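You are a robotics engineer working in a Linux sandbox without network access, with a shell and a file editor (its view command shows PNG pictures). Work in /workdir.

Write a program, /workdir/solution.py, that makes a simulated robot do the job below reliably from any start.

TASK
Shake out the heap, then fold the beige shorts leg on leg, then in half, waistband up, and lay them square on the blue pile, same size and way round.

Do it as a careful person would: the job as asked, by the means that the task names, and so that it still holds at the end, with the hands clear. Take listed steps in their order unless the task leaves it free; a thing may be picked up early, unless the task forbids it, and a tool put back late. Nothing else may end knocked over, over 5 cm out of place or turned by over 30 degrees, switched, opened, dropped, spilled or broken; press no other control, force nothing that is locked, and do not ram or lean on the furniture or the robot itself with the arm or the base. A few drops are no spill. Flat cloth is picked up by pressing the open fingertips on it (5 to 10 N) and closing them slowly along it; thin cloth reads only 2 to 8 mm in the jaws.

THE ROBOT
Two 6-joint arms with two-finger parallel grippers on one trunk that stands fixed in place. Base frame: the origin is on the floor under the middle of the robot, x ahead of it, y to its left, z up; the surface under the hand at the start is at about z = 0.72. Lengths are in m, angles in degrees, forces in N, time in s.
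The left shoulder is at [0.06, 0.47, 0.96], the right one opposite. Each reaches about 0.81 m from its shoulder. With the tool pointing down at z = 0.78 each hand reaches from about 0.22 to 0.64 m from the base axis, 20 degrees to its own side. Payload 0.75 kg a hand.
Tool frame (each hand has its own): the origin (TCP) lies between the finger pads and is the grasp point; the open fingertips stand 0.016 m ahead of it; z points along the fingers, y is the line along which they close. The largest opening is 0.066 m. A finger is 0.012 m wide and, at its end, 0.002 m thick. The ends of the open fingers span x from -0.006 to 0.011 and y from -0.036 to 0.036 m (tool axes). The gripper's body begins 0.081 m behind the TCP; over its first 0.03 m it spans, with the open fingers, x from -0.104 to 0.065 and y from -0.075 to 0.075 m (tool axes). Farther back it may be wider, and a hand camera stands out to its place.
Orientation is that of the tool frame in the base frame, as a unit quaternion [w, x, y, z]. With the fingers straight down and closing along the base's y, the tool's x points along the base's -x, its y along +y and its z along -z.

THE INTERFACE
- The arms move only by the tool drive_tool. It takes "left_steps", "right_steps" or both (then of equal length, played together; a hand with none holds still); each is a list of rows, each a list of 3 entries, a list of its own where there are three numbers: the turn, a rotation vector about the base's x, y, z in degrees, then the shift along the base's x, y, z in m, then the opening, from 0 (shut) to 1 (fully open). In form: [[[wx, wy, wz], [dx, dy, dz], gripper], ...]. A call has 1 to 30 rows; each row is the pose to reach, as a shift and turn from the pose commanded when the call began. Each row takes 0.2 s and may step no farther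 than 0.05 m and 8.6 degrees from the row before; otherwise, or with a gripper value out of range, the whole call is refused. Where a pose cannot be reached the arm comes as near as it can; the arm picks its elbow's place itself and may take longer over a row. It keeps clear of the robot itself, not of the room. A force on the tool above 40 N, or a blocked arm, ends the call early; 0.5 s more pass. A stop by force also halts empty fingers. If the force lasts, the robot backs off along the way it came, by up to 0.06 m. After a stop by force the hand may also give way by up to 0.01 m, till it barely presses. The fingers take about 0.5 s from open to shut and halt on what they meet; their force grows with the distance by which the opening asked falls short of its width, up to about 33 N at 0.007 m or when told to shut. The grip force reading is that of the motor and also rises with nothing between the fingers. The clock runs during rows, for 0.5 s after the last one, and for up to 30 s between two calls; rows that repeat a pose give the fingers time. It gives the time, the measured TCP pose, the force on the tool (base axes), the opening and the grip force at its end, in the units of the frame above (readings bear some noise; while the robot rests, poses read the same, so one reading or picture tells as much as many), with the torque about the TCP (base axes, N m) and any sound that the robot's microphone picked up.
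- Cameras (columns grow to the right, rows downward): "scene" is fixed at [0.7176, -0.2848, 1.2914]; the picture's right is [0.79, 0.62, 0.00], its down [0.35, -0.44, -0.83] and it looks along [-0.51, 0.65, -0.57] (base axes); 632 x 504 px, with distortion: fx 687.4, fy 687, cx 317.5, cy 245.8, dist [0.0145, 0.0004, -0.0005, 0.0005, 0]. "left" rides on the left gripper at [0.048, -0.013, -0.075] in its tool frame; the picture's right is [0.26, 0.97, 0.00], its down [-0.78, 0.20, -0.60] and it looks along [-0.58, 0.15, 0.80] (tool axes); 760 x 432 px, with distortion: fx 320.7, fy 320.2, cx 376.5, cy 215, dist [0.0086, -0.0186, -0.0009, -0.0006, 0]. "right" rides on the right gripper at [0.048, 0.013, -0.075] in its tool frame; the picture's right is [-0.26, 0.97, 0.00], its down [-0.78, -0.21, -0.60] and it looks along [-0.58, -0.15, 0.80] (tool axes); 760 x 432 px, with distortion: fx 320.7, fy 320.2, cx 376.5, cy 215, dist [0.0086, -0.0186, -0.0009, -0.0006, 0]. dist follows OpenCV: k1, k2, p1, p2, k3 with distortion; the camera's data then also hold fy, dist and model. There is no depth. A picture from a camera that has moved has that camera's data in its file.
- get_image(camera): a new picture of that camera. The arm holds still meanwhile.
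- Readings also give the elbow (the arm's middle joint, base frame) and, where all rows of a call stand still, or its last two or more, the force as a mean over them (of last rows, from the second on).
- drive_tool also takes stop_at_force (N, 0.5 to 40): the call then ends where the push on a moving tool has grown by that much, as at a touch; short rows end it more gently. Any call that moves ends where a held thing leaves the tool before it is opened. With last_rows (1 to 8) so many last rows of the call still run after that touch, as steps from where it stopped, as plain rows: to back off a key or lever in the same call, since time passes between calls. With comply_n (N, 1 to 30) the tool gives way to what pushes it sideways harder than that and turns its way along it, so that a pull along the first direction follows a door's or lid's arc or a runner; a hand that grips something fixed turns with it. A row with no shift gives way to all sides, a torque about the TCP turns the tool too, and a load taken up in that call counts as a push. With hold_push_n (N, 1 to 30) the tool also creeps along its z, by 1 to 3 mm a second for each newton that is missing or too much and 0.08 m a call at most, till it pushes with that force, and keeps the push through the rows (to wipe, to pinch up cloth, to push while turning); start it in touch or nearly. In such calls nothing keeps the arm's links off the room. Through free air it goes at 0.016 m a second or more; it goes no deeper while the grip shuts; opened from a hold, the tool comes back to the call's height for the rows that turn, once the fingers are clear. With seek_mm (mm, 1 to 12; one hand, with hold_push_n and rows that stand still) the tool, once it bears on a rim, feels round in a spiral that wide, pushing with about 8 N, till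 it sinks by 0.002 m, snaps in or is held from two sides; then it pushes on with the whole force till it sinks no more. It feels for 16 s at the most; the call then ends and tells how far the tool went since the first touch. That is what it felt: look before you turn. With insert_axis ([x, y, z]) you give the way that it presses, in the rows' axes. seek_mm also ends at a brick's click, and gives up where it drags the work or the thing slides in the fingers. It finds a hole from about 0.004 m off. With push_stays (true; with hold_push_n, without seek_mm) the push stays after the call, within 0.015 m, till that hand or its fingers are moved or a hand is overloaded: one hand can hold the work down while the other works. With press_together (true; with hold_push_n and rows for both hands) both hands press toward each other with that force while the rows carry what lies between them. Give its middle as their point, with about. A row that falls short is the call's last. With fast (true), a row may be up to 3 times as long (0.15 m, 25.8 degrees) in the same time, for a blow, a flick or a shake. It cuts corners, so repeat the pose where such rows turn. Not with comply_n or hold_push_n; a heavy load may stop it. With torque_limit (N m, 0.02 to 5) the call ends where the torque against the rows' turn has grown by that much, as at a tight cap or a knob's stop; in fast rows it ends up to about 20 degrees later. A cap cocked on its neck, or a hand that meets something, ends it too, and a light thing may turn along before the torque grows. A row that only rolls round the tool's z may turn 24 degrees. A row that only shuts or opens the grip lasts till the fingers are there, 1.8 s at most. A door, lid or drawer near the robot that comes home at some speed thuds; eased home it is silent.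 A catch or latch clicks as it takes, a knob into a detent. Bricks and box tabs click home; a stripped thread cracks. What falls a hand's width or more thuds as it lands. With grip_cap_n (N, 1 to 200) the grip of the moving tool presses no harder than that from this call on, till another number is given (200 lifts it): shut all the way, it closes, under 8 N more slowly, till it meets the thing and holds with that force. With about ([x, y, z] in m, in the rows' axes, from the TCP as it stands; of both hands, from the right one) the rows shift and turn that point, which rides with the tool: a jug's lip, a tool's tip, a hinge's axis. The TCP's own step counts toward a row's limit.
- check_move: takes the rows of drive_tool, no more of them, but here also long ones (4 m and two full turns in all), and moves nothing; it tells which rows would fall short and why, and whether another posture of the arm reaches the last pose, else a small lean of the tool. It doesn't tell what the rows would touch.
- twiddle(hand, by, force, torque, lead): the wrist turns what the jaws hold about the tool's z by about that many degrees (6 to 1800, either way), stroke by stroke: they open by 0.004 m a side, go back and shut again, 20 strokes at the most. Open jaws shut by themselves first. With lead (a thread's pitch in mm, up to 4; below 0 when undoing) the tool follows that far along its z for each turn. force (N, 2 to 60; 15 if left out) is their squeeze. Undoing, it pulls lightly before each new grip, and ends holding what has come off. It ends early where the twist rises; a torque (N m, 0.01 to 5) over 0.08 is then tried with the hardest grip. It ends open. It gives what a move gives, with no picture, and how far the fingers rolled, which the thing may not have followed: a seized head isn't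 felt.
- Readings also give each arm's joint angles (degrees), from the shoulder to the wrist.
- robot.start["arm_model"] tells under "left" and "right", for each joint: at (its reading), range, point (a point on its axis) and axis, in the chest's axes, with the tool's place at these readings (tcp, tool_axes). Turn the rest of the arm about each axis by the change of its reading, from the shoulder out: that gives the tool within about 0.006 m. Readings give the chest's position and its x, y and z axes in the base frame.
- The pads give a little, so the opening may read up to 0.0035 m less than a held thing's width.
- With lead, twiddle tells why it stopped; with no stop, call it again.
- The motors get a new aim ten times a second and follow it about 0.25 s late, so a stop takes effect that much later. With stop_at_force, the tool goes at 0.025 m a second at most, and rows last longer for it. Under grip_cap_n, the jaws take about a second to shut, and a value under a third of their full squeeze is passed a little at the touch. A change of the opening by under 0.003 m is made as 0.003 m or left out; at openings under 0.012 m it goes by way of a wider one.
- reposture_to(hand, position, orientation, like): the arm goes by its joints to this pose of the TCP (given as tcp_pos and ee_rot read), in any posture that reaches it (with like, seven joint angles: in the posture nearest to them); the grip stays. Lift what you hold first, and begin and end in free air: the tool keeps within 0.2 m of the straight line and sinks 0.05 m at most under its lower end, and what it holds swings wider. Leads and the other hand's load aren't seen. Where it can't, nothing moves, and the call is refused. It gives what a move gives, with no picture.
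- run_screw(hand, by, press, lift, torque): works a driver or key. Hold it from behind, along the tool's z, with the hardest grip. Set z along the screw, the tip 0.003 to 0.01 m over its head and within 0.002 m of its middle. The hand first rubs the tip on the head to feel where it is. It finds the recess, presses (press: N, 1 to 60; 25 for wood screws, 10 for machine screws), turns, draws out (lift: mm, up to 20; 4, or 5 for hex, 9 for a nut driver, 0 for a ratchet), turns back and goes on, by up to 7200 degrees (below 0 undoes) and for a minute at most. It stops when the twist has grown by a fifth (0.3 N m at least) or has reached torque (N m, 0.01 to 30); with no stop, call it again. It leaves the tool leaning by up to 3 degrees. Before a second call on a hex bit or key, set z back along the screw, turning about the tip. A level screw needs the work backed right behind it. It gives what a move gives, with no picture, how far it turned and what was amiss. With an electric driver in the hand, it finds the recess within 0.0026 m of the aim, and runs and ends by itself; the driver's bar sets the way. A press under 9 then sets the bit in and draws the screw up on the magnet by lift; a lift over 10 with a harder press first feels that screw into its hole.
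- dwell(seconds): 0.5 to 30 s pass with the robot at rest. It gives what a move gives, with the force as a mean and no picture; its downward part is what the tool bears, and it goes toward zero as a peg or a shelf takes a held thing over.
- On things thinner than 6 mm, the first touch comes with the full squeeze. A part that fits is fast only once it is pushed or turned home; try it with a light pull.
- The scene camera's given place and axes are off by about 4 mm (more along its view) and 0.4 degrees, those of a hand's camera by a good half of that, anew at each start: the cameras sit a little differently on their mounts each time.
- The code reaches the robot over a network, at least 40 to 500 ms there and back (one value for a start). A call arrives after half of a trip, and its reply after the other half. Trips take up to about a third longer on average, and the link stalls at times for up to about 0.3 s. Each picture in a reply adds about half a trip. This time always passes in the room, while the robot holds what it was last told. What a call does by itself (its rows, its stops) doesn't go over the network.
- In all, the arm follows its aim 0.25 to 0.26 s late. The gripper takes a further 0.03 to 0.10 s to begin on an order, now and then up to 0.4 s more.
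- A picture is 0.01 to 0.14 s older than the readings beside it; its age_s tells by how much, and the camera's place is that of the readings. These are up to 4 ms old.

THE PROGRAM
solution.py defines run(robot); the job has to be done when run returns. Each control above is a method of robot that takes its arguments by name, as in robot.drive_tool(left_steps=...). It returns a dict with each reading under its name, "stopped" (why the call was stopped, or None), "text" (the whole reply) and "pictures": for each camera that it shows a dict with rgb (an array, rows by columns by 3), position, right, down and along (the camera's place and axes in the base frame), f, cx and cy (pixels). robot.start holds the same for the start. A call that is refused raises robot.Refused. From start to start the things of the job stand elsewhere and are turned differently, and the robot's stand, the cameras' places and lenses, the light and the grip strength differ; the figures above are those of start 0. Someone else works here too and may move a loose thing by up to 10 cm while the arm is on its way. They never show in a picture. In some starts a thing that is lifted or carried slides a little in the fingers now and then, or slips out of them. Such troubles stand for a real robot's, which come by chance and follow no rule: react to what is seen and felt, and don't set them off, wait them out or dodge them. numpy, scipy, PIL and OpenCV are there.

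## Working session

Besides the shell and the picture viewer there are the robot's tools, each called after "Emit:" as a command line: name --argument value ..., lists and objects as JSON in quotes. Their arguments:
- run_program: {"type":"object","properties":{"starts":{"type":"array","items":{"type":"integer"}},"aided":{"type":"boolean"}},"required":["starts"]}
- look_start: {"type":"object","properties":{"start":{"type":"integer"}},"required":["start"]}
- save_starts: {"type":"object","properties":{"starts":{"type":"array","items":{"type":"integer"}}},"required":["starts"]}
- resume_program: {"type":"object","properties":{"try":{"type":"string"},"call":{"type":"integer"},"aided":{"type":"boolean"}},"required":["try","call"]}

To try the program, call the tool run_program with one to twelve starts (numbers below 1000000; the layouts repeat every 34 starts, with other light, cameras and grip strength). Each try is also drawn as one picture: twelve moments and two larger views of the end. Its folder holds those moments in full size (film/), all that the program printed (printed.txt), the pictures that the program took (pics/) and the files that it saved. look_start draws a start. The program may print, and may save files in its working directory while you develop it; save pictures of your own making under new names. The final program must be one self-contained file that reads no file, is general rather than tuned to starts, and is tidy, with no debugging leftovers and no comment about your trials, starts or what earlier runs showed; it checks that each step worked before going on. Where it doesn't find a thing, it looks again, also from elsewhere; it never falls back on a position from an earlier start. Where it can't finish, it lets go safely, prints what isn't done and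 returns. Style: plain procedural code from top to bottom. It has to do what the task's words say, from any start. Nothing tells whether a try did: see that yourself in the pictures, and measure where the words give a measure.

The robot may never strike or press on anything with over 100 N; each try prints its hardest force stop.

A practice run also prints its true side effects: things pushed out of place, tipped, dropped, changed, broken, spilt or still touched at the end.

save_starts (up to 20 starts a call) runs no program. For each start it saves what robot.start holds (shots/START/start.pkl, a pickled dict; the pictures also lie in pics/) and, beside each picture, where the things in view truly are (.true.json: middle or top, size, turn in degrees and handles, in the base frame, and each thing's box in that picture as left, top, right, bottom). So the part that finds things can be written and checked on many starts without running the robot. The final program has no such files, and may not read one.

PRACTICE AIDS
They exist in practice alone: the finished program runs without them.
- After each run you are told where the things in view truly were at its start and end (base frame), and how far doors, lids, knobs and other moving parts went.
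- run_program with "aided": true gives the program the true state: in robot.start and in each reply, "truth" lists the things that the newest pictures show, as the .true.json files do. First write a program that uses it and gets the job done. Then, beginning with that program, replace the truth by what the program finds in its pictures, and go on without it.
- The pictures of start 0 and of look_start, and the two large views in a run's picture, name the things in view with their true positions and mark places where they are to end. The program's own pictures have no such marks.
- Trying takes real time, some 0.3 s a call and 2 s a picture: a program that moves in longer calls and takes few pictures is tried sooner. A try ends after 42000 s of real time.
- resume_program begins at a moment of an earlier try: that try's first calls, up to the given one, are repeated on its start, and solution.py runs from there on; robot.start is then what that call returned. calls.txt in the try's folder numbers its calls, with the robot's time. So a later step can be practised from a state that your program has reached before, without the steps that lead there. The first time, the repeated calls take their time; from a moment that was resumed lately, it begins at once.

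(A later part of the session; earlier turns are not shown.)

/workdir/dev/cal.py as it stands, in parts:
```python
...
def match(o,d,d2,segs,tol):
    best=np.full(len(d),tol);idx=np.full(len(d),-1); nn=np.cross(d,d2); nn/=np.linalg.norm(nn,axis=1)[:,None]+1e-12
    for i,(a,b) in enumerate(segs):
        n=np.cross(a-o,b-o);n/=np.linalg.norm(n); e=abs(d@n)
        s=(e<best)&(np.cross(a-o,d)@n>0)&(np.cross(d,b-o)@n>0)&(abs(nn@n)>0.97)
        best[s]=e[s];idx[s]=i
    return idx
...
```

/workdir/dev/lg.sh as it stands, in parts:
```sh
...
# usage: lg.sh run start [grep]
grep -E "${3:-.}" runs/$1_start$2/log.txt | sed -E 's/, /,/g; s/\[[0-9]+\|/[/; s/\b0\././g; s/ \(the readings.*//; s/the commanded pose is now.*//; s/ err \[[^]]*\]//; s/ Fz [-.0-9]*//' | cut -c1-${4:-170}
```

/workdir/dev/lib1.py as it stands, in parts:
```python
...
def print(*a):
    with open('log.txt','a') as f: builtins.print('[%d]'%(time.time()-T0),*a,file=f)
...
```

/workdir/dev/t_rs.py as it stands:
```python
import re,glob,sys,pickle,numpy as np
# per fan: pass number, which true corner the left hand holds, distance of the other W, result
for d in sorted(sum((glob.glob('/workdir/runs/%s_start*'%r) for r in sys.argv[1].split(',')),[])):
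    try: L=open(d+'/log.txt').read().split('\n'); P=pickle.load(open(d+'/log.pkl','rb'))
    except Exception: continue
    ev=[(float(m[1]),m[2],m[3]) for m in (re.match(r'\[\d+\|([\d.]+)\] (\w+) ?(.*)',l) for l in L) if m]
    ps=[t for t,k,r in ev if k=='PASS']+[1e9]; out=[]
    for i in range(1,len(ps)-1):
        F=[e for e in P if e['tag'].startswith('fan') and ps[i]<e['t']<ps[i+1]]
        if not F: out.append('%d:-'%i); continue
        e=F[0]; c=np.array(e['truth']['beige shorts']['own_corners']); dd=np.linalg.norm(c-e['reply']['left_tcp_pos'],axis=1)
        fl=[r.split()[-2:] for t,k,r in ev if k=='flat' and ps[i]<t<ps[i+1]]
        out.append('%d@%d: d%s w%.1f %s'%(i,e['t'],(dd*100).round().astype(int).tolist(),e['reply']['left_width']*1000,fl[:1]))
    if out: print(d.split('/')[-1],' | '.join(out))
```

```bash
cd /workdir/runs; for s in 340 342 343 345 346 349 351 354 357 361 364 369; do echo "== $s"; grep -E "\] (PASS|RESULT|REGRIP|stacked|flat|misfit|folded|VISION|no tool|STOPPED|FORCED|layers)" 033_start$s/log.txt | sed -E 's/^\[[0-9]+\|/[/' | sed -E 's/flat \[.*\] \[.*\] /flat /; s/folded \[.*\] grip \[[^]]*\]/folded/' | cut -c1-90 | tr '\n' ';' | cut -c1-1100; echo; done; cd ../dev; python3 t_rs.py 033
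```

```text
== 340
[28.7] PASS 0;[136.9] flat 0.342 0.889;[164.3] flat 0.366 0.902;[191.3] flat 0.366 0.959;[203.8] layers True [6.7];[238.9] misfit 0.03;[263.6] STOPPED stopped in row 5 (right hand): the held thing left the tool; the commanded;[277.8] FORCED 0.45 2.4;[292.8] folded [0.05000000074505806, 0.029999999329447746];[295.9] PASS 1;[392.8] PASS 2;[468.2] PASS 3;[520.1] PASS 4;[600.2] VISION WRONG [0.36, 0.133];[633.7] flat 0.416 0.438;[633.7] PASS 5;[690.3] PASS 6;

== 342
[25.9] PASS 0;[87.1] flat 0.373 0.945;[113.3] flat 0.385 0.965;[125.3] layers True [5.4];[160.1] misfit 0.012;[182.4] FORCED 0.35 2.2;[196.2] folded [0.04800000041723251, 0.01600000075995922];[200.0] PASS 1;[277.7] VISION WRONG [0.34, 0.015];[309.5] flat 0.411 0.622;[309.5] PASS 2;[358.1] PASS 3;[393.9] VISION WRONG [0.262, 0.007];[415.2] VISION WRONG [0.243, 0.011];[458.8] PASS 4;[462.7] VISION WRONG [0.307, 0.002];[480.3] VISION WRONG [0.289, -0.002];[498.3] VISION WRONG [0.265, -0.006];[542.8] PASS 5;[546.9] VISION WRONG [0.307, 0.006];[569.0] VISION WRONG [0.289, 0.009];[587.7] VISION WRONG [0.267, 0.017];[616.8] VISION WRONG [0.421, -0.033];[648.3] flat 0.369 0.84;[675.9] flat 0.406 0.889;[675.9] PASS 6;[681.1] VISION WRONG [0.284, 0.237];

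== 343
[32.0] PASS 0;[94.5] PASS 1;[102.2] VISION WRONG [0.279, -0.023];[111.5] STOPPED stopped in row 3 (left hand): the held thing left the tool; the commanded ;[125.8] VISION WRONG [0.243, -0.017];[145.8] VISION WRONG [0.215, -0.014];[180.5] VISION WRONG [0.306, 0.059];[216.1] flat 0.469 0.727;[216.1] PASS 2;[222.9] VISION WRONG [0.267, 0.242];[278.2] PASS 3;[285.9] VISION WRONG [0.318, -0.027];[318.0] VISION WRONG [0.371, -0.019];[353.4] flat 0.457 0.502;[353.4] PASS 4;[360.5] VISION WRONG [0.259, 0.203];[385.6] VISION WRONG [0.222, 0.222];[405.8] VISION WRONG [0.194, 0.248];[417.4] VISION WRONG [0.421, 0.194];[445.8] VISION WRONG [0.371, -0.013];[482.1] flat 0.426 0.672;[482.1] PASS 5;[489.2] VISION WRONG [0.277, 0.193];[540.9] PASS 6;[548.5] VISION WRONG [0.329, -0.001];[576.4] VISION WRONG [0.325, 0.027];[612.1] flat 0.434 0.615;[612.1] PASS 7;[618.9] VISION WRONG [0.266, 0.193];[646.1] VISION WRONG [0.317, 0.092];[682.6] flat 0.425 0.697;[682.6] PASS 8;[689.4] VISION WRONG [0.284, 0.193];

== 345
[29.0] PASS 0;[107.7] flat 0.37 0.955;[138.1] flat 0.376 0.968;[151.6] layers True [5.7];[190.8] misfit 0.057;[249.4] FORCED 0.45 2.0;[264.7] folded [0.03500000014901161, 0.04600000008940697];[269.4] PASS 1;[351.5] VISION WRONG [0.319, 0.017];[387.4] flat 0.415 0.57;[387.4] PASS 2;[394.2] VISION WRONG [0.281, 0.226];[419.4] VISION WRONG [0.259, 0.249];[473.9] PASS 3;[481.4] VISION WRONG [0.327, 0.015];[533.0] PASS 4;[540.5] VISION WRONG [0.331, 0.006];[590.2] PASS 5;[597.7] VISION WRONG [0.334, 0.008];[627.5] VISION WRONG [0.324, 0.013];[678.1] PASS 6;[685.6] VISION WRONG [0.331, 0.017];

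== 346
[32.9] PASS 0;[93.3] PASS 1;[191.0] flat 0.37 0.948;[221.7] flat 0.379 0.922;[236.0] layers True [6.5];[274.8] misfit 0.013;[302.4] STOPPED stopped in row 5 (right hand): the held thing left the tool; the commanded;[315.2] STOPPED stopped in row 5 (right hand): the held thing left the tool; the commanded;[319.4] FORCED 0.45 3.2;[338.9] folded [0.03999999910593033, 0.009999999776482582];[342.6] PASS 2;[349.0] VISION WRONG [0.581, 0.142];[376.4] VISION WRONG [0.599, 0.124];[409.1] VISION WRONG [0.61, 0.106];[467.9] PASS 3;[472.9] VISION WRONG [0.314, 0.04];[498.9] VISION WRONG [0.284, 0.035];[527.5] VISION WRONG [0.321, 0.159];[527.5] no tool {'right': array([0.338, 0.15 ])};[531.6] VISION WRONG [0.309, 0.107];[568.8] flat 0.42 0.437;[568.8] PASS 4;[576.3] VISION WRONG [0.241, 0.247];[596.9] VISION WRONG [0.212, 0.278];[617.7] VISION WRONG [0.202, 0.306];[672.2] PASS 5;[677.2] VISION WRONG [0.322, 0.043];

== 349
[33.8] PASS 0;[84.8] STOPPED stopped in row 5 (right hand): the held thing left the tool; the commanded ;[112.2] flat 0.382 0.954;[143.7] flat 0.374 0.962;[158.7] layers True [7.0];[199.0] misfit 0.015;[212.2] STOPPED stopped in row 5 (left hand): the held thing left the tool; the commanded ;[263.0] STOPPED stopped in row 5 (right hand): the held thing left the tool; the commanded;[277.9] FORCED 0.45 2.3;[293.3] folded [0.01899999938905239, 0.017000000923871994];[293.3] REGRIP;[303.1] stacked [0.022, -0.321, -28.462] 0.401 [0.46, 0.416, 0.752];[325.6] stacked [0.02, -0.321, -28.462] 0.401 [0.46, 0.416, 0.752];[369.4] stacked [0.008, -0.012, 3.44] 0.021 [0.493, 0.421, 0.752];[369.4] RESULT None;

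== 351
[24.4] PASS 0;[75.0] PASS 1;[78.9] VISION WRONG [0.317, -0.057];[96.7] VISION WRONG [0.298, -0.073];[115.5] VISION WRONG [0.278, -0.074];[160.9] PASS 2;[164.7] VISION WRONG [0.317, -0.004];[183.4] VISION WRONG [0.301, -0.014];[227.0] PASS 3;[230.8] VISION WRONG [0.321, -0.002];[254.2] VISION WRONG [0.305, -0.009];[273.4] VISION WRONG [0.284, -0.013];[319.1] PASS 4;[323.0] VISION WRONG [0.324, -0.003];[346.5] VISION WRONG [0.307, -0.016];[364.9] VISION WRONG [0.29, -0.027];[409.4] PASS 5;[413.3] VISION WRONG [0.315, -0.011];[468.9] flat 0.407 0.704;[468.9] PASS 6;[473.9] VISION WRONG [0.292, 0.213];[521.1] PASS 7;[524.9] VISION WRONG [0.324, 0.023];[568.2] PASS 8;[572.0] VISION WRONG [0.326, 0.027];[615.7] PASS 9;[619.6] VISION WRONG [0.327, 0.0];[663.8] PASS 10;[667.6] VISION WRONG [0.308, 0.003];[711.6] PASS 11;

== 354
[32.2] PASS 0;[102.5] flat 0.364 0.946;[132.4] flat 0.376 0.908;[146.0] layers True [5.3];[184.0] misfit 0.015;[211.1] STOPPED stopped in row 5 (right hand): the held thing left the tool; the commanded;[226.5] FORCED 0.45 2.1;[241.7] folded [0.026000000536441803, 0.05400000140070915];[241.7] REGRIP;[251.0] stacked [0.069, -0.337, -39.711] 0.461 [0.412, 0.513, 0.752];[257.1] STOPPED stopped in row 2 (left hand): the force on the tool passed its limit at 55;[273.6] stacked [0.071, -0.337, -39.711] 0.461 [0.412, 0.513, 0.752];[279.7] STOPPED stopped in row 2 (left hand): the force on the tool passed its limit at 49;[281.0] STOPPED stopped in row 1 (left hand): the force on the tool passed its limit at 40;[283.4] STOPPED stopped in row 3 (left hand): the force on the tool passed its limit at 40;[299.0] stacked [0.073, -0.339, -40.711] 0.467 [0.412, 0.513, 0.752];[305.1] STOPPED stopped in row 2 (left hand): the force on the tool passed its limit at 40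;[306.4] STOPPED stopped in row 1 (left hand): the force on the tool passed its limit at 40;[323.2] stacked [0.073, -0.339, -40.711] 0.467 

== 357
[24.5] PASS 0;[88.2] flat 0.369 0.929;[113.9] flat 0.384 0.974;[125.5] layers True [5.6];[164.1] misfit 0.022;[208.9] STOPPED stopped in row 5 (right hand): the held thing left the tool; the commanded;[212.4] FORCED 0.45 2.5;[226.0] folded [0.02800000086426735, 0.02800000086426735];[226.0] REGRIP;[233.7] stacked [0.056, -0.332, 0.944] 0.315 [0.387, 0.389, 0.752];[264.6] stacked [0.002, -0.013, 2.129] 0.018 [0.386, 0.39, 0.752];[264.6] RESULT None;

== 361
[25.1] PASS 0;[109.5] flat 0.343 0.881;[136.4] flat 0.383 0.9;[163.0] flat 0.379 0.98;[174.3] layers True [7.2];[209.2] misfit 0.013;[246.7] FORCED 0.35 2.3;[257.2] STOPPED None row 6 (row 6: the arm would meet the robot's body; short by 0.004 m a;[258.0] STOPPED None row 1 (row 1: the arm would meet the robot's body; short by 0.034 m a;[262.0] folded [0.03700000047683716, 0.027000000700354576];[265.0] PASS 1;[270.3] VISION WRONG [0.517, 0.141];[288.7] VISION WRONG [0.513, 0.136];[314.1] STOPPED None row 14 (row 14: joint 6 at its end (1 is at the shoulder); short by 0;[335.0] PASS 2;[339.1] VISION WRONG [0.294, 0.031];[356.3] VISION WRONG [0.271, 0.034];[373.8] VISION WRONG [0.251, 0.044];[419.4] PASS 3;[423.5] VISION WRONG [0.316, 0.046];[468.9] PASS 4;[472.9] VISION WRONG [0.32, 0.041];[523.3] PASS 5;[527.3] VISION WRONG [0.331, 0.045];[572.4] PASS 6;[576.4] VISION WRONG [0.324, 0.039];[622.2] PASS 7;[626.2] VISION WRONG [0.324, 0.049];[672.0] PASS 8;[676.0] VISION WRONG [0.32, 0.044];

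== 364
[30.5] PASS 0;[101.2] flat 0.364 0.855;[130.2] flat 0.366 0.914;[158.8] flat 0.361 0.958;[191.9] flat 0.37 0.978;[205.3] layers True [6.5];[246.3] misfit 0.017;[262.6] layers True [6.5, 6.2];[277.7] folded [0.01600000075995922, 0.009999999776482582];[305.9] stacked [-0.004, -0.004, -0.744] 0.006 [0.476, 0.477, 0.752];[305.9] RESULT None;

== 369
[32.2] PASS 0;[147.3] flat 0.353 0.902;[176.9] flat 0.362 0.907;[205.2] flat 0.37 0.935;[219.2] layers True [5.6];[256.1] misfit 0.016;[317.6] layers True [5.9, 6.3];[323.1] STOPPED None row 1 (row 1: the arm can't take that pose from this posture; short b;[325.6] STOPPED None row 7 (row 7: the arm can't take that pose from this posture; short b;[337.5] folded [0.027000000700354576, 0.014000000432133675];[337.5] REGRIP;[346.5] stacked [0.018, -0.349, -52.179] 0.498 [0.457, 0.618, 0.752];[354.3] STOPPED stopped in row 4 (left hand): the force on the tool passed its limit at 48;[369.9] stacked [0.016, -0.351, -52.179] 0.499 [0.457, 0.618, 0.752];[409.2] stacked [0.007, -0.008, 0.42] 0.011 [0.496, 0.609, 0.752];[409.2] RESULT None;

033_start340 1@370: d[19, 52, 15, 3] w6.2 [] | 2@446: d[19, 52, 16, 1] w3.5 [] | 3@498: d[18, 50, 17, 2] w3.5 [] | 4@593: d[18, 50, 16, 2] w4.3 [] | 5@668: d[22, 40, 18, 1] w2.4 [] | 6:-
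033_start342 1@274: d[19, 48, 26, 1] w4.8 [] | 2@338: d[32, 38, 16, 0] w3.8 [] | 3@438: d[36, 10, 18, 40] w4.8 [] | 4@522: d[35, 9, 16, 40] w3.2 [] | 5@610: d[52, 9, 28, 39] w5.1 [['0.369', '0.84']] | 6@708: d[31, 8, 17, 47] w3.5 []
033_start343 1@180: d[30, 7, 18, 35] w4.6 [] | 2@254: d[45, 3, 39, 29] w1.8 [] | 3@314: d[31, 2, 15, 22] w3.4 [] | 4@445: d[26, 19, 20, 24] w3.7 [] | 5@517: d[35, 16, 22, 40] w1.9 [] | 6@576: d[28, 16, 19, 28] w3.0 [] | 7@646: d[21, 19, 26, 33] w2.9 [] | 8@717: d[37, 17, 34, 24] w3.2 []
033_start345 1@351: d[28, 33, 15, 13] w6.6 [] | 2@450: d[30, 32, 14, 12] w3.3 [] | 3@510: d[34, 33, 15, 12] w2.2 [] | 4@567: d[33, 32, 15, 12] w2.2 [] | 5@655: d[35, 30, 15, 11] w2.0 [] | 6:-
033_start346 1@150: d[16, 48, 24, 1] w3.2 [['0.37', '0.948']] | 2@443: d[24, 5, 21, 2] w5.8 [] | 3@527: d[20, 5, 14, 3] w3.2 [] | 4@647: d[43, 6, 18, 46] w3.2 [] | 5:-
033_start351 1@140: d[45, 8, 28, 40] w5.4 [] | 2@207: d[45, 8, 24, 39] w3.9 [] | 3@298: d[46, 7, 25, 39] w4.5 [] | 4@389: d[42, 8, 22, 36] w5.0 [] | 5@437: d[46, 10, 34, 40] w3.5 [] | 6@501: d[37, 9, 31, 44] w3.0 [] | 7@548: d[38, 8, 33, 44] w2.6 [] | 8@595: d[50, 10, 31, 46] w2.4 [] | 9@643: d[48, 8, 31, 43] w1.9 [] | 10@691: d[50, 10, 31, 42] w2.2 [] | 11:-
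033_start361 1@314: d[39, 12, 15, 31] w2.0 [] | 2@398: d[4, 45, 48, 39] w2.9 [] | 3@448: d[3, 46, 45, 31] w2.3 [] | 4@502: d[3, 44, 41, 30] w3.2 [] | 5@551: d[2, 42, 38, 28] w4.1 [] | 6@601: d[2, 43, 40, 29] w3.2 [] | 7@651: d[2, 44, 40, 29] w3.2 [] | 8@700: d[3, 44, 40, 29] w3.5 []
```

```bash
cd /workdir/dev; cat > t_pr.py <<'EOF'
import re,glob,sys,numpy as np
for r in sys.argv[1].split(','):
    R=[]
    for d in sorted(glob.glob('/workdir/runs/%s_start*'%r)):
        L=open(d+'/log.txt').read().split('\n'); last={}
        for l in L:
            if 'PASS 1' in l: break
            m=re.match(r'\[\d+\|([\d.]+)\] (low|press|shut|lift) (\w+) (\[.*?\]) err (\[.*?\]) r .* Fz (\S+) w (\S+)',l)
            if m:
                last[m[2],m[3]]=(float(m[1]),eval(m[4])[2],float(m[6]),float(m[7]))
                if m[2]=='lift':
                    h=m[3]; R.append([last['press',h][0]-last['low',h][0],last['low',h][1],last['press',h][1],last['press',h][2],last['shut',h][1],last['shut',h][2],last['lift',h][3]])
    R=np.array(R); print(r,len(R),'empty',(R[:,6]<1.2).mean().round(2))
    for q in (10,50,90): print('  ',q,np.percentile(R,q,axis=0).round(4).tolist())
EOF
python3 t_pr.py 029,030,032,033; cd ../runs; sed -n 1,60p 033_start351/log.txt | cut -c1-170 | grep -vE "TRUTH|survey"
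```

```text
029 95 empty 0.0
   10 [2.1, 0.756, 0.7364, 7.74, 0.737, 0.1, 2.7]
   50 [2.2, 0.763, 0.739, 11.2, 0.74, 3.6, 4.5]
   90 [2.56, 0.771, 0.744, 13.26, 0.745, 6.26, 7.0]
030 112 empty 0.0
   10 [2.2, 0.755, 0.737, 7.63, 0.737, 0.91, 2.7]
   50 [2.3, 0.762, 0.74, 11.4, 0.741, 4.15, 4.8]
   90 [2.5, 0.768, 0.743, 13.39, 0.743, 6.4, 6.99]
032 28 empty 0.0
   10 [2.17, 0.7584, 0.7377, 8.54, 0.7377, 0.88, 2.0]
   50 [2.25, 0.763, 0.739, 11.8, 0.7395, 3.95, 2.9]
   90 [2.5, 0.765, 0.7419, 13.2, 0.7426, 6.55, 4.72]
033 110 empty 0.09
   10 [2.4, 0.757, 0.737, 10.0, 0.7379, 0.29, 1.87]
   50 [2.6, 0.763, 0.74, 12.3, 0.741, 4.0, 3.8]
   90 [2.7, 0.77, 0.744, 13.91, 0.744, 6.2, 6.5]
[0|0.0] start 3456 {}
[29|24.4] basket [0.833, -0.295, 1.758] [[0.826, -0.29, 0.765], 2.0]
[29|24.4] PASS 0
[34|29.5]    corner * [0.565, 0.167] 96 round 2.7 span 0.0
[34|29.5]    corner   [0.515, 0.239] 97 round 5.3 span 0.0
[34|29.5]    corner   [0.425, -0.02] 120 round 5.5 span 0.0
[34|29.5]    corner   [0.363, 0.213] 125 round 5.9 span 0.0
[34|29.5]    corner * [0.546, 0.01] 126 round 6.1 span 0.0
[34|29.5]    corner   [0.461, 0.262] 128 round 6.8 span 0.0
[37|32.6] track [-2.0, -2.0] 0.96
[43|33.7] low left [0.54, 0.172, 0.762] err [-2, 5, 1] r [0.2, -0.4, -0.4] Fz 3.8 w 48.0 g 0.1
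[76|36.0] press left [0.544, 0.166, 0.738] err [1, 0, -10] r [0.2, -0.2, 0.3] Fz 12.2 w 47.6 g 0.1
[105|38.4] shut left [0.542, 0.161, 0.739] err [3, -5, -1] r [0.7, -0.8, 0.4] Fz 4.0 w 8.8 g 4.5
[122|40.0] lift left [0.534, 0.166, 0.763] err [-5, 0, -21] r [-0.9, 0.9, 0.5] Fz -8.2 w 3.2 g 12.4
[176|45.3] shake left [0.394, 0.104, 1.403] err [8, -8, -8] r [1.7, 0.2, -0.7] Fz -19.3 w 3.2 g 12.5
[268|55.0]    corner   [0.259, 0.273] 119 round 6.8 span 0.428
[268|55.0]    corner   [0.235, 0.234] 99 round 4.6 span 0.433
[302|57.8]    corner   [0.747, 0.277] 110 round 4.8 span 0.226
[302|57.8]    corner   [0.261, 0.275] 131 round 8.7 span 0.355
[302|57.8]    corner   [0.234, 0.234] 100 round 2.7 span 0.375
[340|60.6]    corner   [0.247, 0.259] 133 round 9.0 span 0.286
[430|68.9] shake left [0.426, -0.001, 1.324] err [0, -11, -9] r [1.8, 0.8, 0.4] Fz -18.3 w 3.2 g 12.5
[497|75.0] PASS 1
[501|78.9]    corner   [0.317, -0.057] tip span 0.0
[501|78.9]    corner   [0.316, -0.088] 86 round 2.2 span 0.0
[501|78.9]    corner   [0.692, -0.082] 106 round 3.6 span 0.0
[501|78.9]    corner * [0.66, -0.099] 135 round 5.4 span 0.0
[501|78.9] VISION WRONG [0.317, -0.057]
[503|80.7] track [0.0, 0.0] 0.987
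[505|81.8] low left [0.329, -0.054, 0.761] err [0, -1, -1] r [0.9, -0.9, 0.8] Fz 4.3 w 48.0 g 0.1
[531|84.2] press left [0.332, -0.057, 0.739] err [3, -4, -10] r [-0.9, 0.9, -0.2] Fz 13.7 w 47.5 g 0.9
[559|86.3] shut left [0.336, -0.056, 0.739] err [4, -3, -1] r [-0.8, 0.8, -0.2] Fz 7.8 w 8.3 g 19.7
[577|87.9] lift left [0.331, -0.046, 0.756] err [-1, 6, -28] r [1.5, -0.8, 0.1] Fz -7.9 w 9.0 g 12.8
[637|96.7]    corner   [0.298, -0.073] 79 round 3.3 span 0.0
[637|96.7]    corner   [0.301, -0.048] tip span 0.0
[637|96.7]    corner   [0.298, -0.073] 79 round 3.3 span 0.0
[637|96.7] VISION WRONG [0.298, -0.073]
[639|98.9] track [0.0, 0.0] 0.952
[642|100.0] low left [0.317, -0.052, 0.756] err [4, 3, -7] r [0.2, 1.2, -0.5] Fz 3.2 w 47.7 g 0.0
[666|102.3] press left [0.316, -0.057, 0.738] err [3, -3, -11] r [-0.7, -0.6, -0.4] Fz 11.9 w 47.4 g 0.1
[696|105.1] shut left [0.317, -0.057, 0.738] err [1, -4, -1] r [-1.1, -0.9, 0.2] Fz 6.3 w 4.6 g 21.5
[716|106.8] lift left [0.314, -0.047, 0.762] err [-1, 6, -21] r [1.5, 0.1, -0.1] Fz -8.1 w 4.8 g 13.1
[772|115.5]    corner   [0.278, -0.074] 70 round 3.0 span 0.0
[772|115.5]    corner   [0.28, -0.072] tip span 0.0
[772|115.5]    corner   [0.278, -0.074] 70 round 3.0 span 0.0
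[772|115.5] VISION WRONG [0.278, -0.074]
[775|117.8] track [0.0, 0.0] 0.953
[775|118.8] low left [0.293, -0.058, 0.761] err [0, 0, -1] r [0.2, -0.2, 0.0] Fz 4.2 w 48.0 g 0.1
[799|121.2] press left [0.295, -0.06, 0.738] err [2, -2, -11] r [-0.7, -0.6, -0.6] Fz 13.2 w 47.4 g 0.5
[838|124.2] shut left [0.296, -0.061, 0.738] err [1, -4, -1] r [-0.8, -0.7, -0.1] Fz 4.2 w 8.1 g 6.8
[861|125.7] lift left [0.294, -0.052, 0.759] err [-1, 5, -24] r [1.4, -0.5, -0.4] Fz -8.6 w 6.3 g 12.7
[911|130.5] shake left [0.392, 0.105, 1.402] err [6, -6, -10] r [0.3, 0.2, -1.1] Fz -16.0 w 5.7 g 11.9
```

```bash
cd /workdir/dev; cat t_one.py; cat t_fan5.py; for s in 343 346; do grep -E "corner|lift|shake|PASS|TRUTH fan" ../runs/033_start$s/log.txt | sed '/PASS 1/q' | cut -c1-190; done; grep -E "TRUTH fan" ../runs/033_start351/log.txt | head -3 | cut -c1-200
```

```text
from t_base import *
run=int(sys.argv[1]); want=sys.argv[3].split(','); box=list(map(float,sys.argv[4].split(','))); ims=[]
for s in map(int,sys.argv[2].split(',')):
    L=runlog(run,s); S['fit']=pickle.load(open(f'/workdir/runs/{run:03d}_start{s}/state.pkl','rb'))['fit']
    for e in L:
        if e['tag'] not in want or e['h']=='scene' or len(sys.argv)>7 and not float(sys.argv[7])<e['t']<float(sys.argv[8]): continue
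        W=[settle(V(e))]; im=rgbmap(W,.73); t=e['truth'].get('beige shorts'); c=np.array(t['centre'][:2])
        for i,p in enumerate(t['own_corners']): cv2.circle(im,cp(p),4,[(255,255,0),(0,255,255),(255,0,0),(255,0,255)][i],1)
        ims.append(lab(cv2.resize(pic(np.pad(im,((0,200),(0,200),(0,0))),max(c[0]-box[0],.08),max(c[0]-box[0],.08)+2*box[0],c[1]-box[1],c[1]+box[1]),(int(box[1]*2000),int(box[0]*2000))),'%d %s %.0f'%(s,e['tag'],e['t'])))
mont(ims,'/workdir/tmp/a.png',int(sys.argv[5]),int(sys.argv[6]))
from t_base import *
ims=[]
for spec in sys.argv[1].split(','):
    r,s,t0=map(int,spec.split(':'))
    d='/workdir/runs/%03d_start%d'%(r,s); L=runlog(r,s); st=pickle.load(open(d+'/state.pkl','rb')); S.update(st)
    F=[e for e in L if e['tag'].startswith('fan') and e['h']=='right' and t0-2<e['t']<t0+25][:int(sys.argv[2])]
    for e in F:
        W=[settle(V(e))]; im=rgbmap(W,.728); t=e['truth']['beige shorts']
        for p,col in zip(t['own_corners']+[t['neck']],[(0,0,255),(0,0,255),(255,0,0),(255,0,0),(255,0,255)]): cv2.circle(im,cp(p),7,col,2)
        ims.append(lab(pic(im,.15,.75,-.25,.45),'%d:%d %.0f %s'%(r,s,e['t'],e['tag'])))
    ims+=[ims[-1]*0]*(int(sys.argv[2])-len(F))
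mont(ims,'/workdir/tmp/a.png',int(sys.argv[3]),int(sys.argv[4]))
[33|32.0] PASS 0
[40|41.0]    corner * [0.564, 0.019] 91 round 3.0 span 0.0
[40|41.0]    corner   [0.421, -0.17] 114 round 3.8 span 0.0
[40|41.0]    corner   [0.474, 0.118] 113 round 5.0 span 0.0
[40|41.0]    corner   [0.355, -0.091] 114 round 6.5 span 0.0
[40|41.0]    corner   [0.512, 0.088] 120 round 7.3 span 0.0
[207|54.2] lift left [0.53, 0.024, 0.766] err [-1, 3, -26] r [-0.4, 1.2, 0.3] Fz -9.6 w 3.0 g 15.6
[269|60.2] shake left [0.358, 0.092, 1.439] err [8, -2, -11] r [1.5, -0.3, -1.0] Fz -19.0 w 3.0 g 15.7
[394|70.9]   TRUTH fan3 [[0.464, 0.248, 0.724], [0.219, 0.319, 0.722], [0.331, 0.052, 0.725], [0.615, 0.038, 0.837]] neck [0.496, -0.038, 0.741] top 0.851 open 0.39  
[394|70.9]    corner   [0.208, 0.354] 95 round 2.9 span 0.524
[440|74.6]   TRUTH fan16 [[0.46, 0.251, 0.723], [0.219, 0.319, 0.722], [0.336, 0.048, 0.726], [0.58, 0.163, 0.846]] neck [0.495, 0.047, 0.78] top 0.86 open 0.36  
[440|74.6]    corner   [0.206, 0.351] 100 round 3.5 span 0.435
[489|78.4]   TRUTH fan26 [[0.459, 0.252, 0.723], [0.219, 0.319, 0.722], [0.338, 0.047, 0.726], [0.49, 0.253, 0.855]] neck [0.45, 0.13, 0.784] top 0.869 open 0.33  
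[489|78.4]    corner   [0.206, 0.35] 104 round 3.4 span 0.329
[585|87.6] shake left [0.434, -0.026, 1.316] err [8, -8, -15] r [2.1, 0.3, -0.1] Fz -12.9 w 3.0 g 15.1
[654|94.5] PASS 1
[34|32.9] PASS 0
[40|39.6]    corner * [0.311, 0.152] 97 round 1.9 span 0.0
[40|39.6]    corner   [0.517, 0.117] 125 round 6.2 span 0.0
[40|39.6]    corner   [0.354, 0.082] 76 round 6.2 span 0.0
[40|39.6]    corner * [0.326, 0.308] 121 round 6.3 span 0.0
[122|51.8] lift left [0.323, 0.162, 0.777] err [-4, 2, -7] r [0.8, -0.9, 0.3] Fz -8.3 w 3.6 g 14.5
[182|57.7] shake left [0.388, 0.108, 1.407] err [5, -3, -5] r [0.5, 0.7, -0.6] Fz -18.9 w 3.6 g 14.6
[318|68.7]   TRUTH fan3 [[0.535, 0.183, 0.722], [0.313, 0.439, 0.73], [0.427, 0.071, 0.722], [0.603, 0.072, 0.835]] neck [0.496, 0.002, 0.748] top 0.854 open 0.36  
[377|72.7]   TRUTH fan16 [[0.536, 0.186, 0.721], [0.313, 0.439, 0.73], [0.431, 0.071, 0.723], [0.57, 0.201, 0.842]] neck [0.527, 0.075, 0.768] top 0.861 open 0.34  
[435|76.7]   TRUTH fan26 [[0.537, 0.187, 0.721], [0.313, 0.439, 0.73], [0.432, 0.071, 0.726], [0.483, 0.296, 0.853]] neck [0.516, 0.166, 0.778] top 0.872 open 0.32  
[547|86.3] shake left [0.432, 0.044, 1.328] err [6, -5, -7] r [0.8, 1.0, 0.4] Fz -18.9 w 3.2 g 13.3
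[615|93.3] PASS 1
[268|55.0]   TRUTH fan3 [[0.495, 0.24, 0.722], [0.367, 0.282, 0.721], [0.344, 0.095, 0.729], [0.611, 0.065, 0.847]] neck [0.51, 0.013, 0.729] top 0.862 open 0.28  
[302|57.8]   TRUTH fan16 [[0.493, 0.247, 0.722], [0.367, 0.282, 0.721], [0.353, 0.093, 0.731], [0.576, 0.191, 0.855]] neck [0.511, 0.076, 0.783] top 0.87 open 0.27  
[340|60.6]   TRUTH fan26 [[0.473, 0.285, 0.722], [0.349, 0.287, 0.721], [0.379, 0.101, 0.73], [0.486, 0.287, 0.861]] neck [0.486, 0.165, 0.778] top 0.877 open 0.25  
```

```bash
cd /workdir/dev; python3 t_fan5.py 33:343:70,33:346:68,33:351:55,33:369:70 3 6 310; for s in 340 342 345 349 354 357 361 364 369; do echo $s $(grep -E "corner \*.*span 0\.[1-9]|TRUTH fan|PASS 1" ../runs/033_start$s/log.txt | sed '/PASS 1/q' | grep -oE "fan[0-9]+|corner \*" | tr '\n' ' '); done
```

```text
340 fan3 corner a_arm.py a_arm_018.py a_arm_019.py a_arm_020.py a_arm_021.py a_arm_022.py a_arm_023.py a_arm_025.py a_arm_026.py a_arm_027.py a_arm_028.py a_arm_029.py a_arm_030.py a_arm_031.py a_arm_old.py b_see.py b_see_025.py b_see_026.py b_see_027.py b_see_028.py b_see_029.py b_see_030.py b_see_031.py brief.py build.sh c_find.py c_find_019.py c_find_020.py c_find_021.py c_find_022.py c_find_023.py c_find_025.py c_find_026.py c_find_027.py c_find_028.py c_find_029.py c_find_030.py c_find_031.py cal.py chain.py d_job.py d_job_012.py d_job_014.py d_job_017.py d_job_018.py d_job_019.py d_job_020.py d_job_021.py d_job_022.py d_job_023.py d_job_024.py d_job_025.py d_job_026.py d_job_027.py d_job_028.py d_job_029.py d_job_030.py d_job_031.py devlib.py e1.py e10.py e11.py e12.py e13.py e14.py e15.py e16.py e17.py e18.py e19.py e2.py e20.py e21.py e22.py e23.py e24.py e25.py e26.py e27.py e28.py e3.py e33.py e4.py e5.py e6.py e7.py e8.py e9.py ed27.py ed28.py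 ed29.py ed30.py ed31.py ed33.py edit.py fitk.py ids.py lay.py lg.sh lib0.py lib1.py lib2.py mock.py mock_v.py show.py t_arm.py t_b.py t_b2.py t_b3.py t_base.py t_bask.py t_bl.py t_blue.py t_cal.py t_col.py t_col2.py t_col3.py t_col4.py t_corner.py t_cw.py t_dbl.py t_dbl2.py t_dbl3.py t_fan.py t_fan2.py t_fan4.py t_fan5.py t_fb.py t_fit.py t_fl.py t_fp.py t_gap.py t_gap2.py t_h31.py t_half.py t_heap.py t_heapc.py t_hem.py t_hov.py t_hov2.py t_ins.py t_lb.py t_lb2.py t_lb3.py t_legs.py t_len.py t_mf.py t_mis.py t_moved.py t_n.py t_one.py t_pair.py t_pd.py t_place.py t_pr.py t_prior.py t_probe.py t_rb.py t_rel.py t_rs.py t_sc.py t_seam.py t_seam2.py t_seam3.py t_sec.py t_shape.py t_size.py t_skid.py t_slip.py t_sym.py t_tfit.py t_thick.py t_thin.py t_top.py t_tow.py t_trail.py t_tw.py t_tw2.py t_w.py t_watch.py t_wb.py t_wb2.py t_wdata.py t_wfit.py t_wr.py t_x.py t_y.py t_y2.py t_yaw.py t_z.py u.py widths.py
342 fan3 corner a_arm.py a_arm_018.py a_arm_019.py a_arm_020.py a_arm_021.py a_arm_022.py a_arm_023.py a_arm_025.py a_arm_026.py a_arm_027.py a_arm_028.py a_arm_029.py a_arm_030.py a_arm_031.py a_arm_old.py b_see.py b_see_025.py b_see_026.py b_see_027.py b_see_028.py b_see_029.py b_see_030.py b_see_031.py brief.py build.sh c_find.py c_find_019.py c_find_020.py c_find_021.py c_find_022.py c_find_023.py c_find_025.py c_find_026.py c_find_027.py c_find_028.py c_find_029.py c_find_030.py c_find_031.py cal.py chain.py d_job.py d_job_012.py d_job_014.py d_job_017.py d_job_018.py d_job_019.py d_job_020.py d_job_021.py d_job_022.py d_job_023.py d_job_024.py d_job_025.py d_job_026.py d_job_027.py d_job_028.py d_job_029.py d_job_030.py d_job_031.py devlib.py e1.py e10.py e11.py e12.py e13.py e14.py e15.py e16.py e17.py e18.py e19.py e2.py e20.py e21.py e22.py e23.py e24.py e25.py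 e26.py e27.py e28.py e3.py e33.py e4.py e5.py e6.py e7.py e8.py e9.py ed27.py ed28.py ed29.py ed30.py ed31.py ed33.py edit.py fitk.py ids.py lay.py lg.sh lib0.py lib1.py lib2.py mock.py mock_v.py show.py t_arm.py t_b.py t_b2.py t_b3.py t_base.py t_bask.py t_bl.py t_blue.py t_cal.py t_col.py t_col2.py t_col3.py t_col4.py t_corner.py t_cw.py t_dbl.py t_dbl2.py t_dbl3.py t_fan.py t_fan2.py t_fan4.py t_fan5.py t_fb.py t_fit.py t_fl.py t_fp.py t_gap.py t_gap2.py t_h31.py t_half.py t_heap.py t_heapc.py t_hem.py t_hov.py t_hov2.py t_ins.py t_lb.py t_lb2.py t_lb3.py t_legs.py t_len.py t_mf.py t_mis.py t_moved.py t_n.py t_one.py t_pair.py t_pd.py t_place.py t_pr.py t_prior.py t_probe.py t_rb.py t_rel.py t_rs.py t_sc.py t_seam.py t_seam2.py t_seam3.py t_sec.py t_shape.py t_size.py t_skid.py t_slip.py t_sym.py t_tfit.py t_thick.py t_thin.py t_top.py t_tow.py t_trail.py t_tw.py t_tw2.py t_w.py t_watch.py t_wb.py t_wb2.py t_wdata.py t_wfit.py t_wr.py t_x.py t_y.py t_y2.py t_yaw.py t_z.py u.py widths.py
345 fan3 corner a_arm.py a_arm_018.py a_arm_019.py a_arm_020.py a_arm_021.py a_arm_022.py a_arm_023.py a_arm_025.py a_arm_026.py a_arm_027.py a_arm_028.py a_arm_029.py a_arm_030.py a_arm_031.py a_arm_old.py b_see.py b_see_025.py b_see_026.py b_see_027.py b_see_028.py b_see_029.py b_see_030.py b_see_031.py brief.py build.sh c_find.py c_find_019.py c_find_020.py c_find_021.py c_find_022.py c_find_023.py c_find_025.py c_find_026.py c_find_027.py c_find_028.py c_find_029.py c_find_030.py c_find_031.py cal.py chain.py d_job.py d_job_012.py d_job_014.py d_job_017.py d_job_018.py d_job_019.py d_job_020.py d_job_021.py d_job_022.py d_job_023.py d_job_024.py d_job_025.py d_job_026.py d_job_027.py d_job_028.py d_job_029.py d_job_030.py d_job_031.py devlib.py e1.py e10.py e11.py e12.py e13.py e14.py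 e15.py e16.py e17.py e18.py e19.py e2.py e20.py e21.py e22.py e23.py e24.py e25.py e26.py e27.py e28.py e3.py e33.py e4.py e5.py e6.py e7.py e8.py e9.py ed27.py ed28.py ed29.py ed30.py ed31.py ed33.py edit.py fitk.py ids.py lay.py lg.sh lib0.py lib1.py lib2.py mock.py mock_v.py show.py t_arm.py t_b.py t_b2.py t_b3.py t_base.py t_bask.py t_bl.py t_blue.py t_cal.py t_col.py t_col2.py t_col3.py t_col4.py t_corner.py t_cw.py t_dbl.py t_dbl2.py t_dbl3.py t_fan.py t_fan2.py t_fan4.py t_fan5.py t_fb.py t_fit.py t_fl.py t_fp.py t_gap.py t_gap2.py t_h31.py t_half.py t_heap.py t_heapc.py t_hem.py t_hov.py t_hov2.py t_ins.py t_lb.py t_lb2.py t_lb3.py t_legs.py t_len.py t_mf.py t_mis.py t_moved.py t_n.py t_one.py t_pair.py t_pd.py t_place.py t_pr.py t_prior.py t_probe.py t_rb.py t_rel.py t_rs.py t_sc.py t_seam.py t_seam2.py t_seam3.py t_sec.py t_shape.py t_size.py t_skid.py t_slip.py t_sym.py t_tfit.py t_thick.py t_thin.py t_top.py t_tow.py t_trail.py t_tw.py t_tw2.py t_w.py t_watch.py t_wb.py t_wb2.py t_wdata.py t_wfit.py t_wr.py t_x.py t_y.py t_y2.py t_yaw.py t_z.py u.py widths.py
349 fan3 corner a_arm.py a_arm_018.py a_arm_019.py a_arm_020.py a_arm_021.py a_arm_022.py a_arm_023.py a_arm_025.py a_arm_026.py a_arm_027.py a_arm_028.py a_arm_029.py a_arm_030.py a_arm_031.py a_arm_old.py b_see.py b_see_025.py b_see_026.py b_see_027.py b_see_028.py b_see_029.py b_see_030.py b_see_031.py brief.py build.sh c_find.py c_find_019.py c_find_020.py c_find_021.py c_find_022.py c_find_023.py c_find_025.py c_find_026.py c_find_027.py c_find_028.py c_find_029.py c_find_030.py c_find_031.py cal.py chain.py d_job.py d_job_012.py d_job_014.py d_job_017.py d_job_018.py d_job_019.py d_job_020.py d_job_021.py d_job_022.py d_job_023.py d_job_024.py d_job_025.py d_job_026.py d_job_027.py d_job_028.py d_job_029.py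 d_job_030.py d_job_031.py devlib.py e1.py e10.py e11.py e12.py e13.py e14.py e15.py e16.py e17.py e18.py e19.py e2.py e20.py e21.py e22.py e23.py e24.py e25.py e26.py e27.py e28.py e3.py e33.py e4.py e5.py e6.py e7.py e8.py e9.py ed27.py ed28.py ed29.py ed30.py ed31.py ed33.py edit.py fitk.py ids.py lay.py lg.sh lib0.py lib1.py lib2.py mock.py mock_v.py show.py t_arm.py t_b.py t_b2.py t_b3.py t_base.py t_bask.py t_bl.py t_blue.py t_cal.py t_col.py t_col2.py t_col3.py t_col4.py t_corner.py t_cw.py t_dbl.py t_dbl2.py t_dbl3.py t_fan.py t_fan2.py t_fan4.py t_fan5.py t_fb.py t_fit.py t_fl.py t_fp.py t_gap.py t_gap2.py t_h31.py t_half.py t_heap.py t_heapc.py t_hem.py t_hov.py t_hov2.py t_ins.py t_lb.py t_lb2.py t_lb3.py t_legs.py t_len.py t_mf.py t_mis.py t_moved.py t_n.py t_one.py t_pair.py t_pd.py t_place.py t_pr.py t_prior.py t_probe.py t_rb.py t_rel.py t_rs.py t_sc.py t_seam.py t_seam2.py t_seam3.py t_sec.py t_shape.py t_size.py t_skid.py t_slip.py t_sym.py t_tfit.py t_thick.py t_thin.py t_top.py t_tow.py t_trail.py t_tw.py t_tw2.py t_w.py t_watch.py t_wb.py t_wb2.py t_wdata.py t_wfit.py t_wr.py t_x.py t_y.py t_y2.py t_yaw.py t_z.py u.py widths.py
354 fan3 corner a_arm.py a_arm_018.py a_arm_019.py a_arm_020.py a_arm_021.py a_arm_022.py a_arm_023.py a_arm_025.py a_arm_026.py a_arm_027.py a_arm_028.py a_arm_029.py a_arm_030.py a_arm_031.py a_arm_old.py b_see.py b_see_025.py b_see_026.py b_see_027.py b_see_028.py b_see_029.py b_see_030.py b_see_031.py brief.py build.sh c_find.py c_find_019.py c_find_020.py c_find_021.py c_find_022.py c_find_023.py c_find_025.py c_find_026.py c_find_027.py c_find_028.py c_find_029.py c_find_030.py c_find_031.py cal.py chain.py d_job.py d_job_012.py d_job_014.py d_job_017.py d_job_018.py d_job_019.py d_job_020.py d_job_021.py d_job_022.py d_job_023.py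 d_job_024.py d_job_025.py d_job_026.py d_job_027.py d_job_028.py d_job_029.py d_job_030.py d_job_031.py devlib.py e1.py e10.py e11.py e12.py e13.py e14.py e15.py e16.py e17.py e18.py e19.py e2.py e20.py e21.py e22.py e23.py e24.py e25.py e26.py e27.py e28.py e3.py e33.py e4.py e5.py e6.py e7.py e8.py e9.py ed27.py ed28.py ed29.py ed30.py ed31.py ed33.py edit.py fitk.py ids.py lay.py lg.sh lib0.py lib1.py lib2.py mock.py mock_v.py show.py t_arm.py t_b.py t_b2.py t_b3.py t_base.py t_bask.py t_bl.py t_blue.py t_cal.py t_col.py t_col2.py t_col3.py t_col4.py t_corner.py t_cw.py t_dbl.py t_dbl2.py t_dbl3.py t_fan.py t_fan2.py t_fan4.py t_fan5.py t_fb.py t_fit.py t_fl.py t_fp.py t_gap.py t_gap2.py t_h31.py t_half.py t_heap.py t_heapc.py t_hem.py t_hov.py t_hov2.py t_ins.py t_lb.py t_lb2.py t_lb3.py t_legs.py t_len.py t_mf.py t_mis.py t_moved.py t_n.py t_one.py t_pair.py t_pd.py t_place.py t_pr.py t_prior.py t_probe.py t_rb.py t_rel.py t_rs.py t_sc.py t_seam.py t_seam2.py t_seam3.py t_sec.py t_shape.py t_size.py t_skid.py t_slip.py t_sym.py t_tfit.py t_thick.py t_thin.py t_top.py t_tow.py t_trail.py t_tw.py t_tw2.py t_w.py t_watch.py t_wb.py t_wb2.py t_wdata.py t_wfit.py t_wr.py t_x.py t_y.py t_y2.py t_yaw.py t_z.py u.py widths.py
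357 fan3 corner a_arm.py a_arm_018.py a_arm_019.py a_arm_020.py a_arm_021.py a_arm_022.py a_arm_023.py a_arm_025.py a_arm_026.py a_arm_027.py a_arm_028.py a_arm_029.py a_arm_030.py a_arm_031.py a_arm_old.py b_see.py b_see_025.py b_see_026.py b_see_027.py b_see_028.py b_see_029.py b_see_030.py b_see_031.py brief.py build.sh c_find.py c_find_019.py c_find_020.py c_find_021.py c_find_022.py c_find_023.py c_find_025.py c_find_026.py c_find_027.py c_find_028.py c_find_029.py c_find_030.py c_find_031.py cal.py chain.py d_job.py d_job_012.py d_job_014.py d_job_017.py d_job_018.py d_job_019.py d_job_020.py d_job_021.py d_job_022.py d_job_023.py d_job_024.py d_job_025.py d_job_026.py d_job_027.py d_job_028.py d_job_029.py d_job_030.py d_job_031.py devlib.py e1.py e10.py e11.py e12.py e13.py e14.py e15.py e16.py e17.py e18.py e19.py e2.py e20.py e21.py e22.py e23.py e24.py e25.py e26.py e27.py e28.py e3.py e33.py e4.py e5.py e6.py e7.py e8.py e9.py ed27.py ed28.py ed29.py ed30.py ed31.py ed33.py edit.py fitk.py ids.py lay.py lg.sh lib0.py lib1.py lib2.py mock.py mock_v.py show.py t_arm.py t_b.py t_b2.py t_b3.py t_base.py t_bask.py t_bl.py t_blue.py t_cal.py t_col.py t_col2.py t_col3.py t_col4.py t_corner.py t_cw.py t_dbl.py t_dbl2.py t_dbl3.py t_fan.py t_fan2.py t_fan4.py t_fan5.py t_fb.py t_fit.py t_fl.py t_fp.py t_gap.py t_gap2.py t_h31.py t_half.py t_heap.py t_heapc.py t_hem.py t_hov.py t_hov2.py t_ins.py t_lb.py t_lb2.py t_lb3.py t_legs.py t_len.py t_mf.py t_mis.py t_moved.py t_n.py t_one.py t_pair.py t_pd.py t_place.py t_pr.py t_prior.py t_probe.py t_rb.py t_rel.py t_rs.py t_sc.py t_seam.py t_seam2.py t_seam3.py t_sec.py t_shape.py t_size.py t_skid.py t_slip.py t_sym.py t_tfit.py t_thick.py t_thin.py t_top.py t_tow.py t_trail.py t_tw.py t_tw2.py t_w.py t_watch.py t_wb.py t_wb2.py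 t_wdata.py t_wfit.py t_wr.py t_x.py t_y.py t_y2.py t_yaw.py t_z.py u.py widths.py
361 fan3 corner a_arm.py a_arm_018.py a_arm_019.py a_arm_020.py a_arm_021.py a_arm_022.py a_arm_023.py a_arm_025.py a_arm_026.py a_arm_027.py a_arm_028.py a_arm_029.py a_arm_030.py a_arm_031.py a_arm_old.py b_see.py b_see_025.py b_see_026.py b_see_027.py b_see_028.py b_see_029.py b_see_030.py b_see_031.py brief.py build.sh c_find.py c_find_019.py c_find_020.py c_find_021.py c_find_022.py c_find_023.py c_find_025.py c_find_026.py c_find_027.py c_find_028.py c_find_029.py c_find_030.py c_find_031.py cal.py chain.py d_job.py d_job_012.py d_job_014.py d_job_017.py d_job_018.py d_job_019.py d_job_020.py d_job_021.py d_job_022.py d_job_023.py d_job_024.py d_job_025.py d_job_026.py d_job_027.py d_job_028.py d_job_029.py d_job_030.py d_job_031.py devlib.py e1.py e10.py e11.py e12.py e13.py e14.py e15.py e16.py e17.py e18.py e19.py e2.py e20.py e21.py e22.py e23.py e24.py e25.py e26.py e27.py e28.py e3.py e33.py e4.py e5.py e6.py e7.py e8.py e9.py ed27.py ed28.py ed29.py ed30.py ed31.py ed33.py edit.py fitk.py ids.py lay.py lg.sh lib0.py lib1.py lib2.py mock.py mock_v.py show.py t_arm.py t_b.py t_b2.py t_b3.py t_base.py t_bask.py t_bl.py t_blue.py t_cal.py t_col.py t_col2.py t_col3.py t_col4.py t_corner.py t_cw.py t_dbl.py t_dbl2.py t_dbl3.py t_fan.py t_fan2.py t_fan4.py t_fan5.py t_fb.py t_fit.py t_fl.py t_fp.py t_gap.py t_gap2.py t_h31.py t_half.py t_heap.py t_heapc.py t_hem.py t_hov.py t_hov2.py t_ins.py t_lb.py t_lb2.py t_lb3.py t_legs.py t_len.py t_mf.py t_mis.py t_moved.py t_n.py t_one.py t_pair.py t_pd.py t_place.py t_pr.py t_prior.py t_probe.py t_rb.py t_rel.py t_rs.py t_sc.py t_seam.py t_seam2.py t_seam3.py t_sec.py t_shape.py t_size.py t_skid.py t_slip.py t_sym.py t_tfit.py t_thick.py t_thin.py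 t_top.py t_tow.py t_trail.py t_tw.py t_tw2.py t_w.py t_watch.py t_wb.py t_wb2.py t_wdata.py t_wfit.py t_wr.py t_x.py t_y.py t_y2.py t_yaw.py t_z.py u.py widths.py
364 fan3 corner a_arm.py a_arm_018.py a_arm_019.py a_arm_020.py a_arm_021.py a_arm_022.py a_arm_023.py a_arm_025.py a_arm_026.py a_arm_027.py a_arm_028.py a_arm_029.py a_arm_030.py a_arm_031.py a_arm_old.py b_see.py b_see_025.py b_see_026.py b_see_027.py b_see_028.py b_see_029.py b_see_030.py b_see_031.py brief.py build.sh c_find.py c_find_019.py c_find_020.py c_find_021.py c_find_022.py c_find_023.py c_find_025.py c_find_026.py c_find_027.py c_find_028.py c_find_029.py c_find_030.py c_find_031.py cal.py chain.py d_job.py d_job_012.py d_job_014.py d_job_017.py d_job_018.py d_job_019.py d_job_020.py d_job_021.py d_job_022.py d_job_023.py d_job_024.py d_job_025.py d_job_026.py d_job_027.py d_job_028.py d_job_029.py d_job_030.py d_job_031.py devlib.py e1.py e10.py e11.py e12.py e13.py e14.py e15.py e16.py e17.py e18.py e19.py e2.py e20.py e21.py e22.py e23.py e24.py e25.py e26.py e27.py e28.py e3.py e33.py e4.py e5.py e6.py e7.py e8.py e9.py ed27.py ed28.py ed29.py ed30.py ed31.py ed33.py edit.py fitk.py ids.py lay.py lg.sh lib0.py lib1.py lib2.py mock.py mock_v.py show.py t_arm.py t_b.py t_b2.py t_b3.py t_base.py t_bask.py t_bl.py t_blue.py t_cal.py t_col.py t_col2.py t_col3.py t_col4.py t_corner.py t_cw.py t_dbl.py t_dbl2.py t_dbl3.py t_fan.py t_fan2.py t_fan4.py t_fan5.py t_fb.py t_fit.py t_fl.py t_fp.py t_gap.py t_gap2.py t_h31.py t_half.py t_heap.py t_heapc.py t_hem.py t_hov.py t_hov2.py t_ins.py t_lb.py t_lb2.py t_lb3.py t_legs.py t_len.py t_mf.py t_mis.py t_moved.py t_n.py t_one.py t_pair.py t_pd.py t_place.py t_pr.py t_prior.py t_probe.py t_rb.py t_rel.py t_rs.py t_sc.py t_seam.py t_seam2.py t_seam3.py t_sec.py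 t_shape.py t_size.py t_skid.py t_slip.py t_sym.py t_tfit.py t_thick.py t_thin.py t_top.py t_tow.py t_trail.py t_tw.py t_tw2.py t_w.py t_watch.py t_wb.py t_wb2.py t_wdata.py t_wfit.py t_wr.py t_x.py t_y.py t_y2.py t_yaw.py t_z.py u.py widths.py
369 fan3 corner a_arm.py a_arm_018.py a_arm_019.py a_arm_020.py a_arm_021.py a_arm_022.py a_arm_023.py a_arm_025.py a_arm_026.py a_arm_027.py a_arm_028.py a_arm_029.py a_arm_030.py a_arm_031.py a_arm_old.py b_see.py b_see_025.py b_see_026.py b_see_027.py b_see_028.py b_see_029.py b_see_030.py b_see_031.py brief.py build.sh c_find.py c_find_019.py c_find_020.py c_find_021.py c_find_022.py c_find_023.py c_find_025.py c_find_026.py c_find_027.py c_find_028.py c_find_029.py c_find_030.py c_find_031.py cal.py chain.py d_job.py d_job_012.py d_job_014.py d_job_017.py d_job_018.py d_job_019.py d_job_020.py d_job_021.py d_job_022.py d_job_023.py d_job_024.py d_job_025.py d_job_026.py d_job_027.py d_job_028.py d_job_029.py d_job_030.py d_job_031.py devlib.py e1.py e10.py e11.py e12.py e13.py e14.py e15.py e16.py e17.py e18.py e19.py e2.py e20.py e21.py e22.py e23.py e24.py e25.py e26.py e27.py e28.py e3.py e33.py e4.py e5.py e6.py e7.py e8.py e9.py ed27.py ed28.py ed29.py ed30.py ed31.py ed33.py edit.py fitk.py ids.py lay.py lg.sh lib0.py lib1.py lib2.py mock.py mock_v.py show.py t_arm.py t_b.py t_b2.py t_b3.py t_base.py t_bask.py t_bl.py t_blue.py t_cal.py t_col.py t_col2.py t_col3.py t_col4.py t_corner.py t_cw.py t_dbl.py t_dbl2.py t_dbl3.py t_fan.py t_fan2.py t_fan4.py t_fan5.py t_fb.py t_fit.py t_fl.py t_fp.py t_gap.py t_gap2.py t_h31.py t_half.py t_heap.py t_heapc.py t_hem.py t_hov.py t_hov2.py t_ins.py t_lb.py t_lb2.py t_lb3.py t_legs.py t_len.py t_mf.py t_mis.py t_moved.py t_n.py t_one.py t_pair.py t_pd.py t_place.py t_pr.py t_prior.py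 t_probe.py t_rb.py t_rel.py t_rs.py t_sc.py t_seam.py t_seam2.py t_seam3.py t_sec.py t_shape.py t_size.py t_skid.py t_slip.py t_sym.py t_tfit.py t_thick.py t_thin.py t_top.py t_tow.py t_trail.py t_tw.py t_tw2.py t_w.py t_watch.py t_wb.py t_wb2.py t_wdata.py t_wfit.py t_wr.py t_x.py t_y.py t_y2.py t_yaw.py t_z.py u.py widths.py
```

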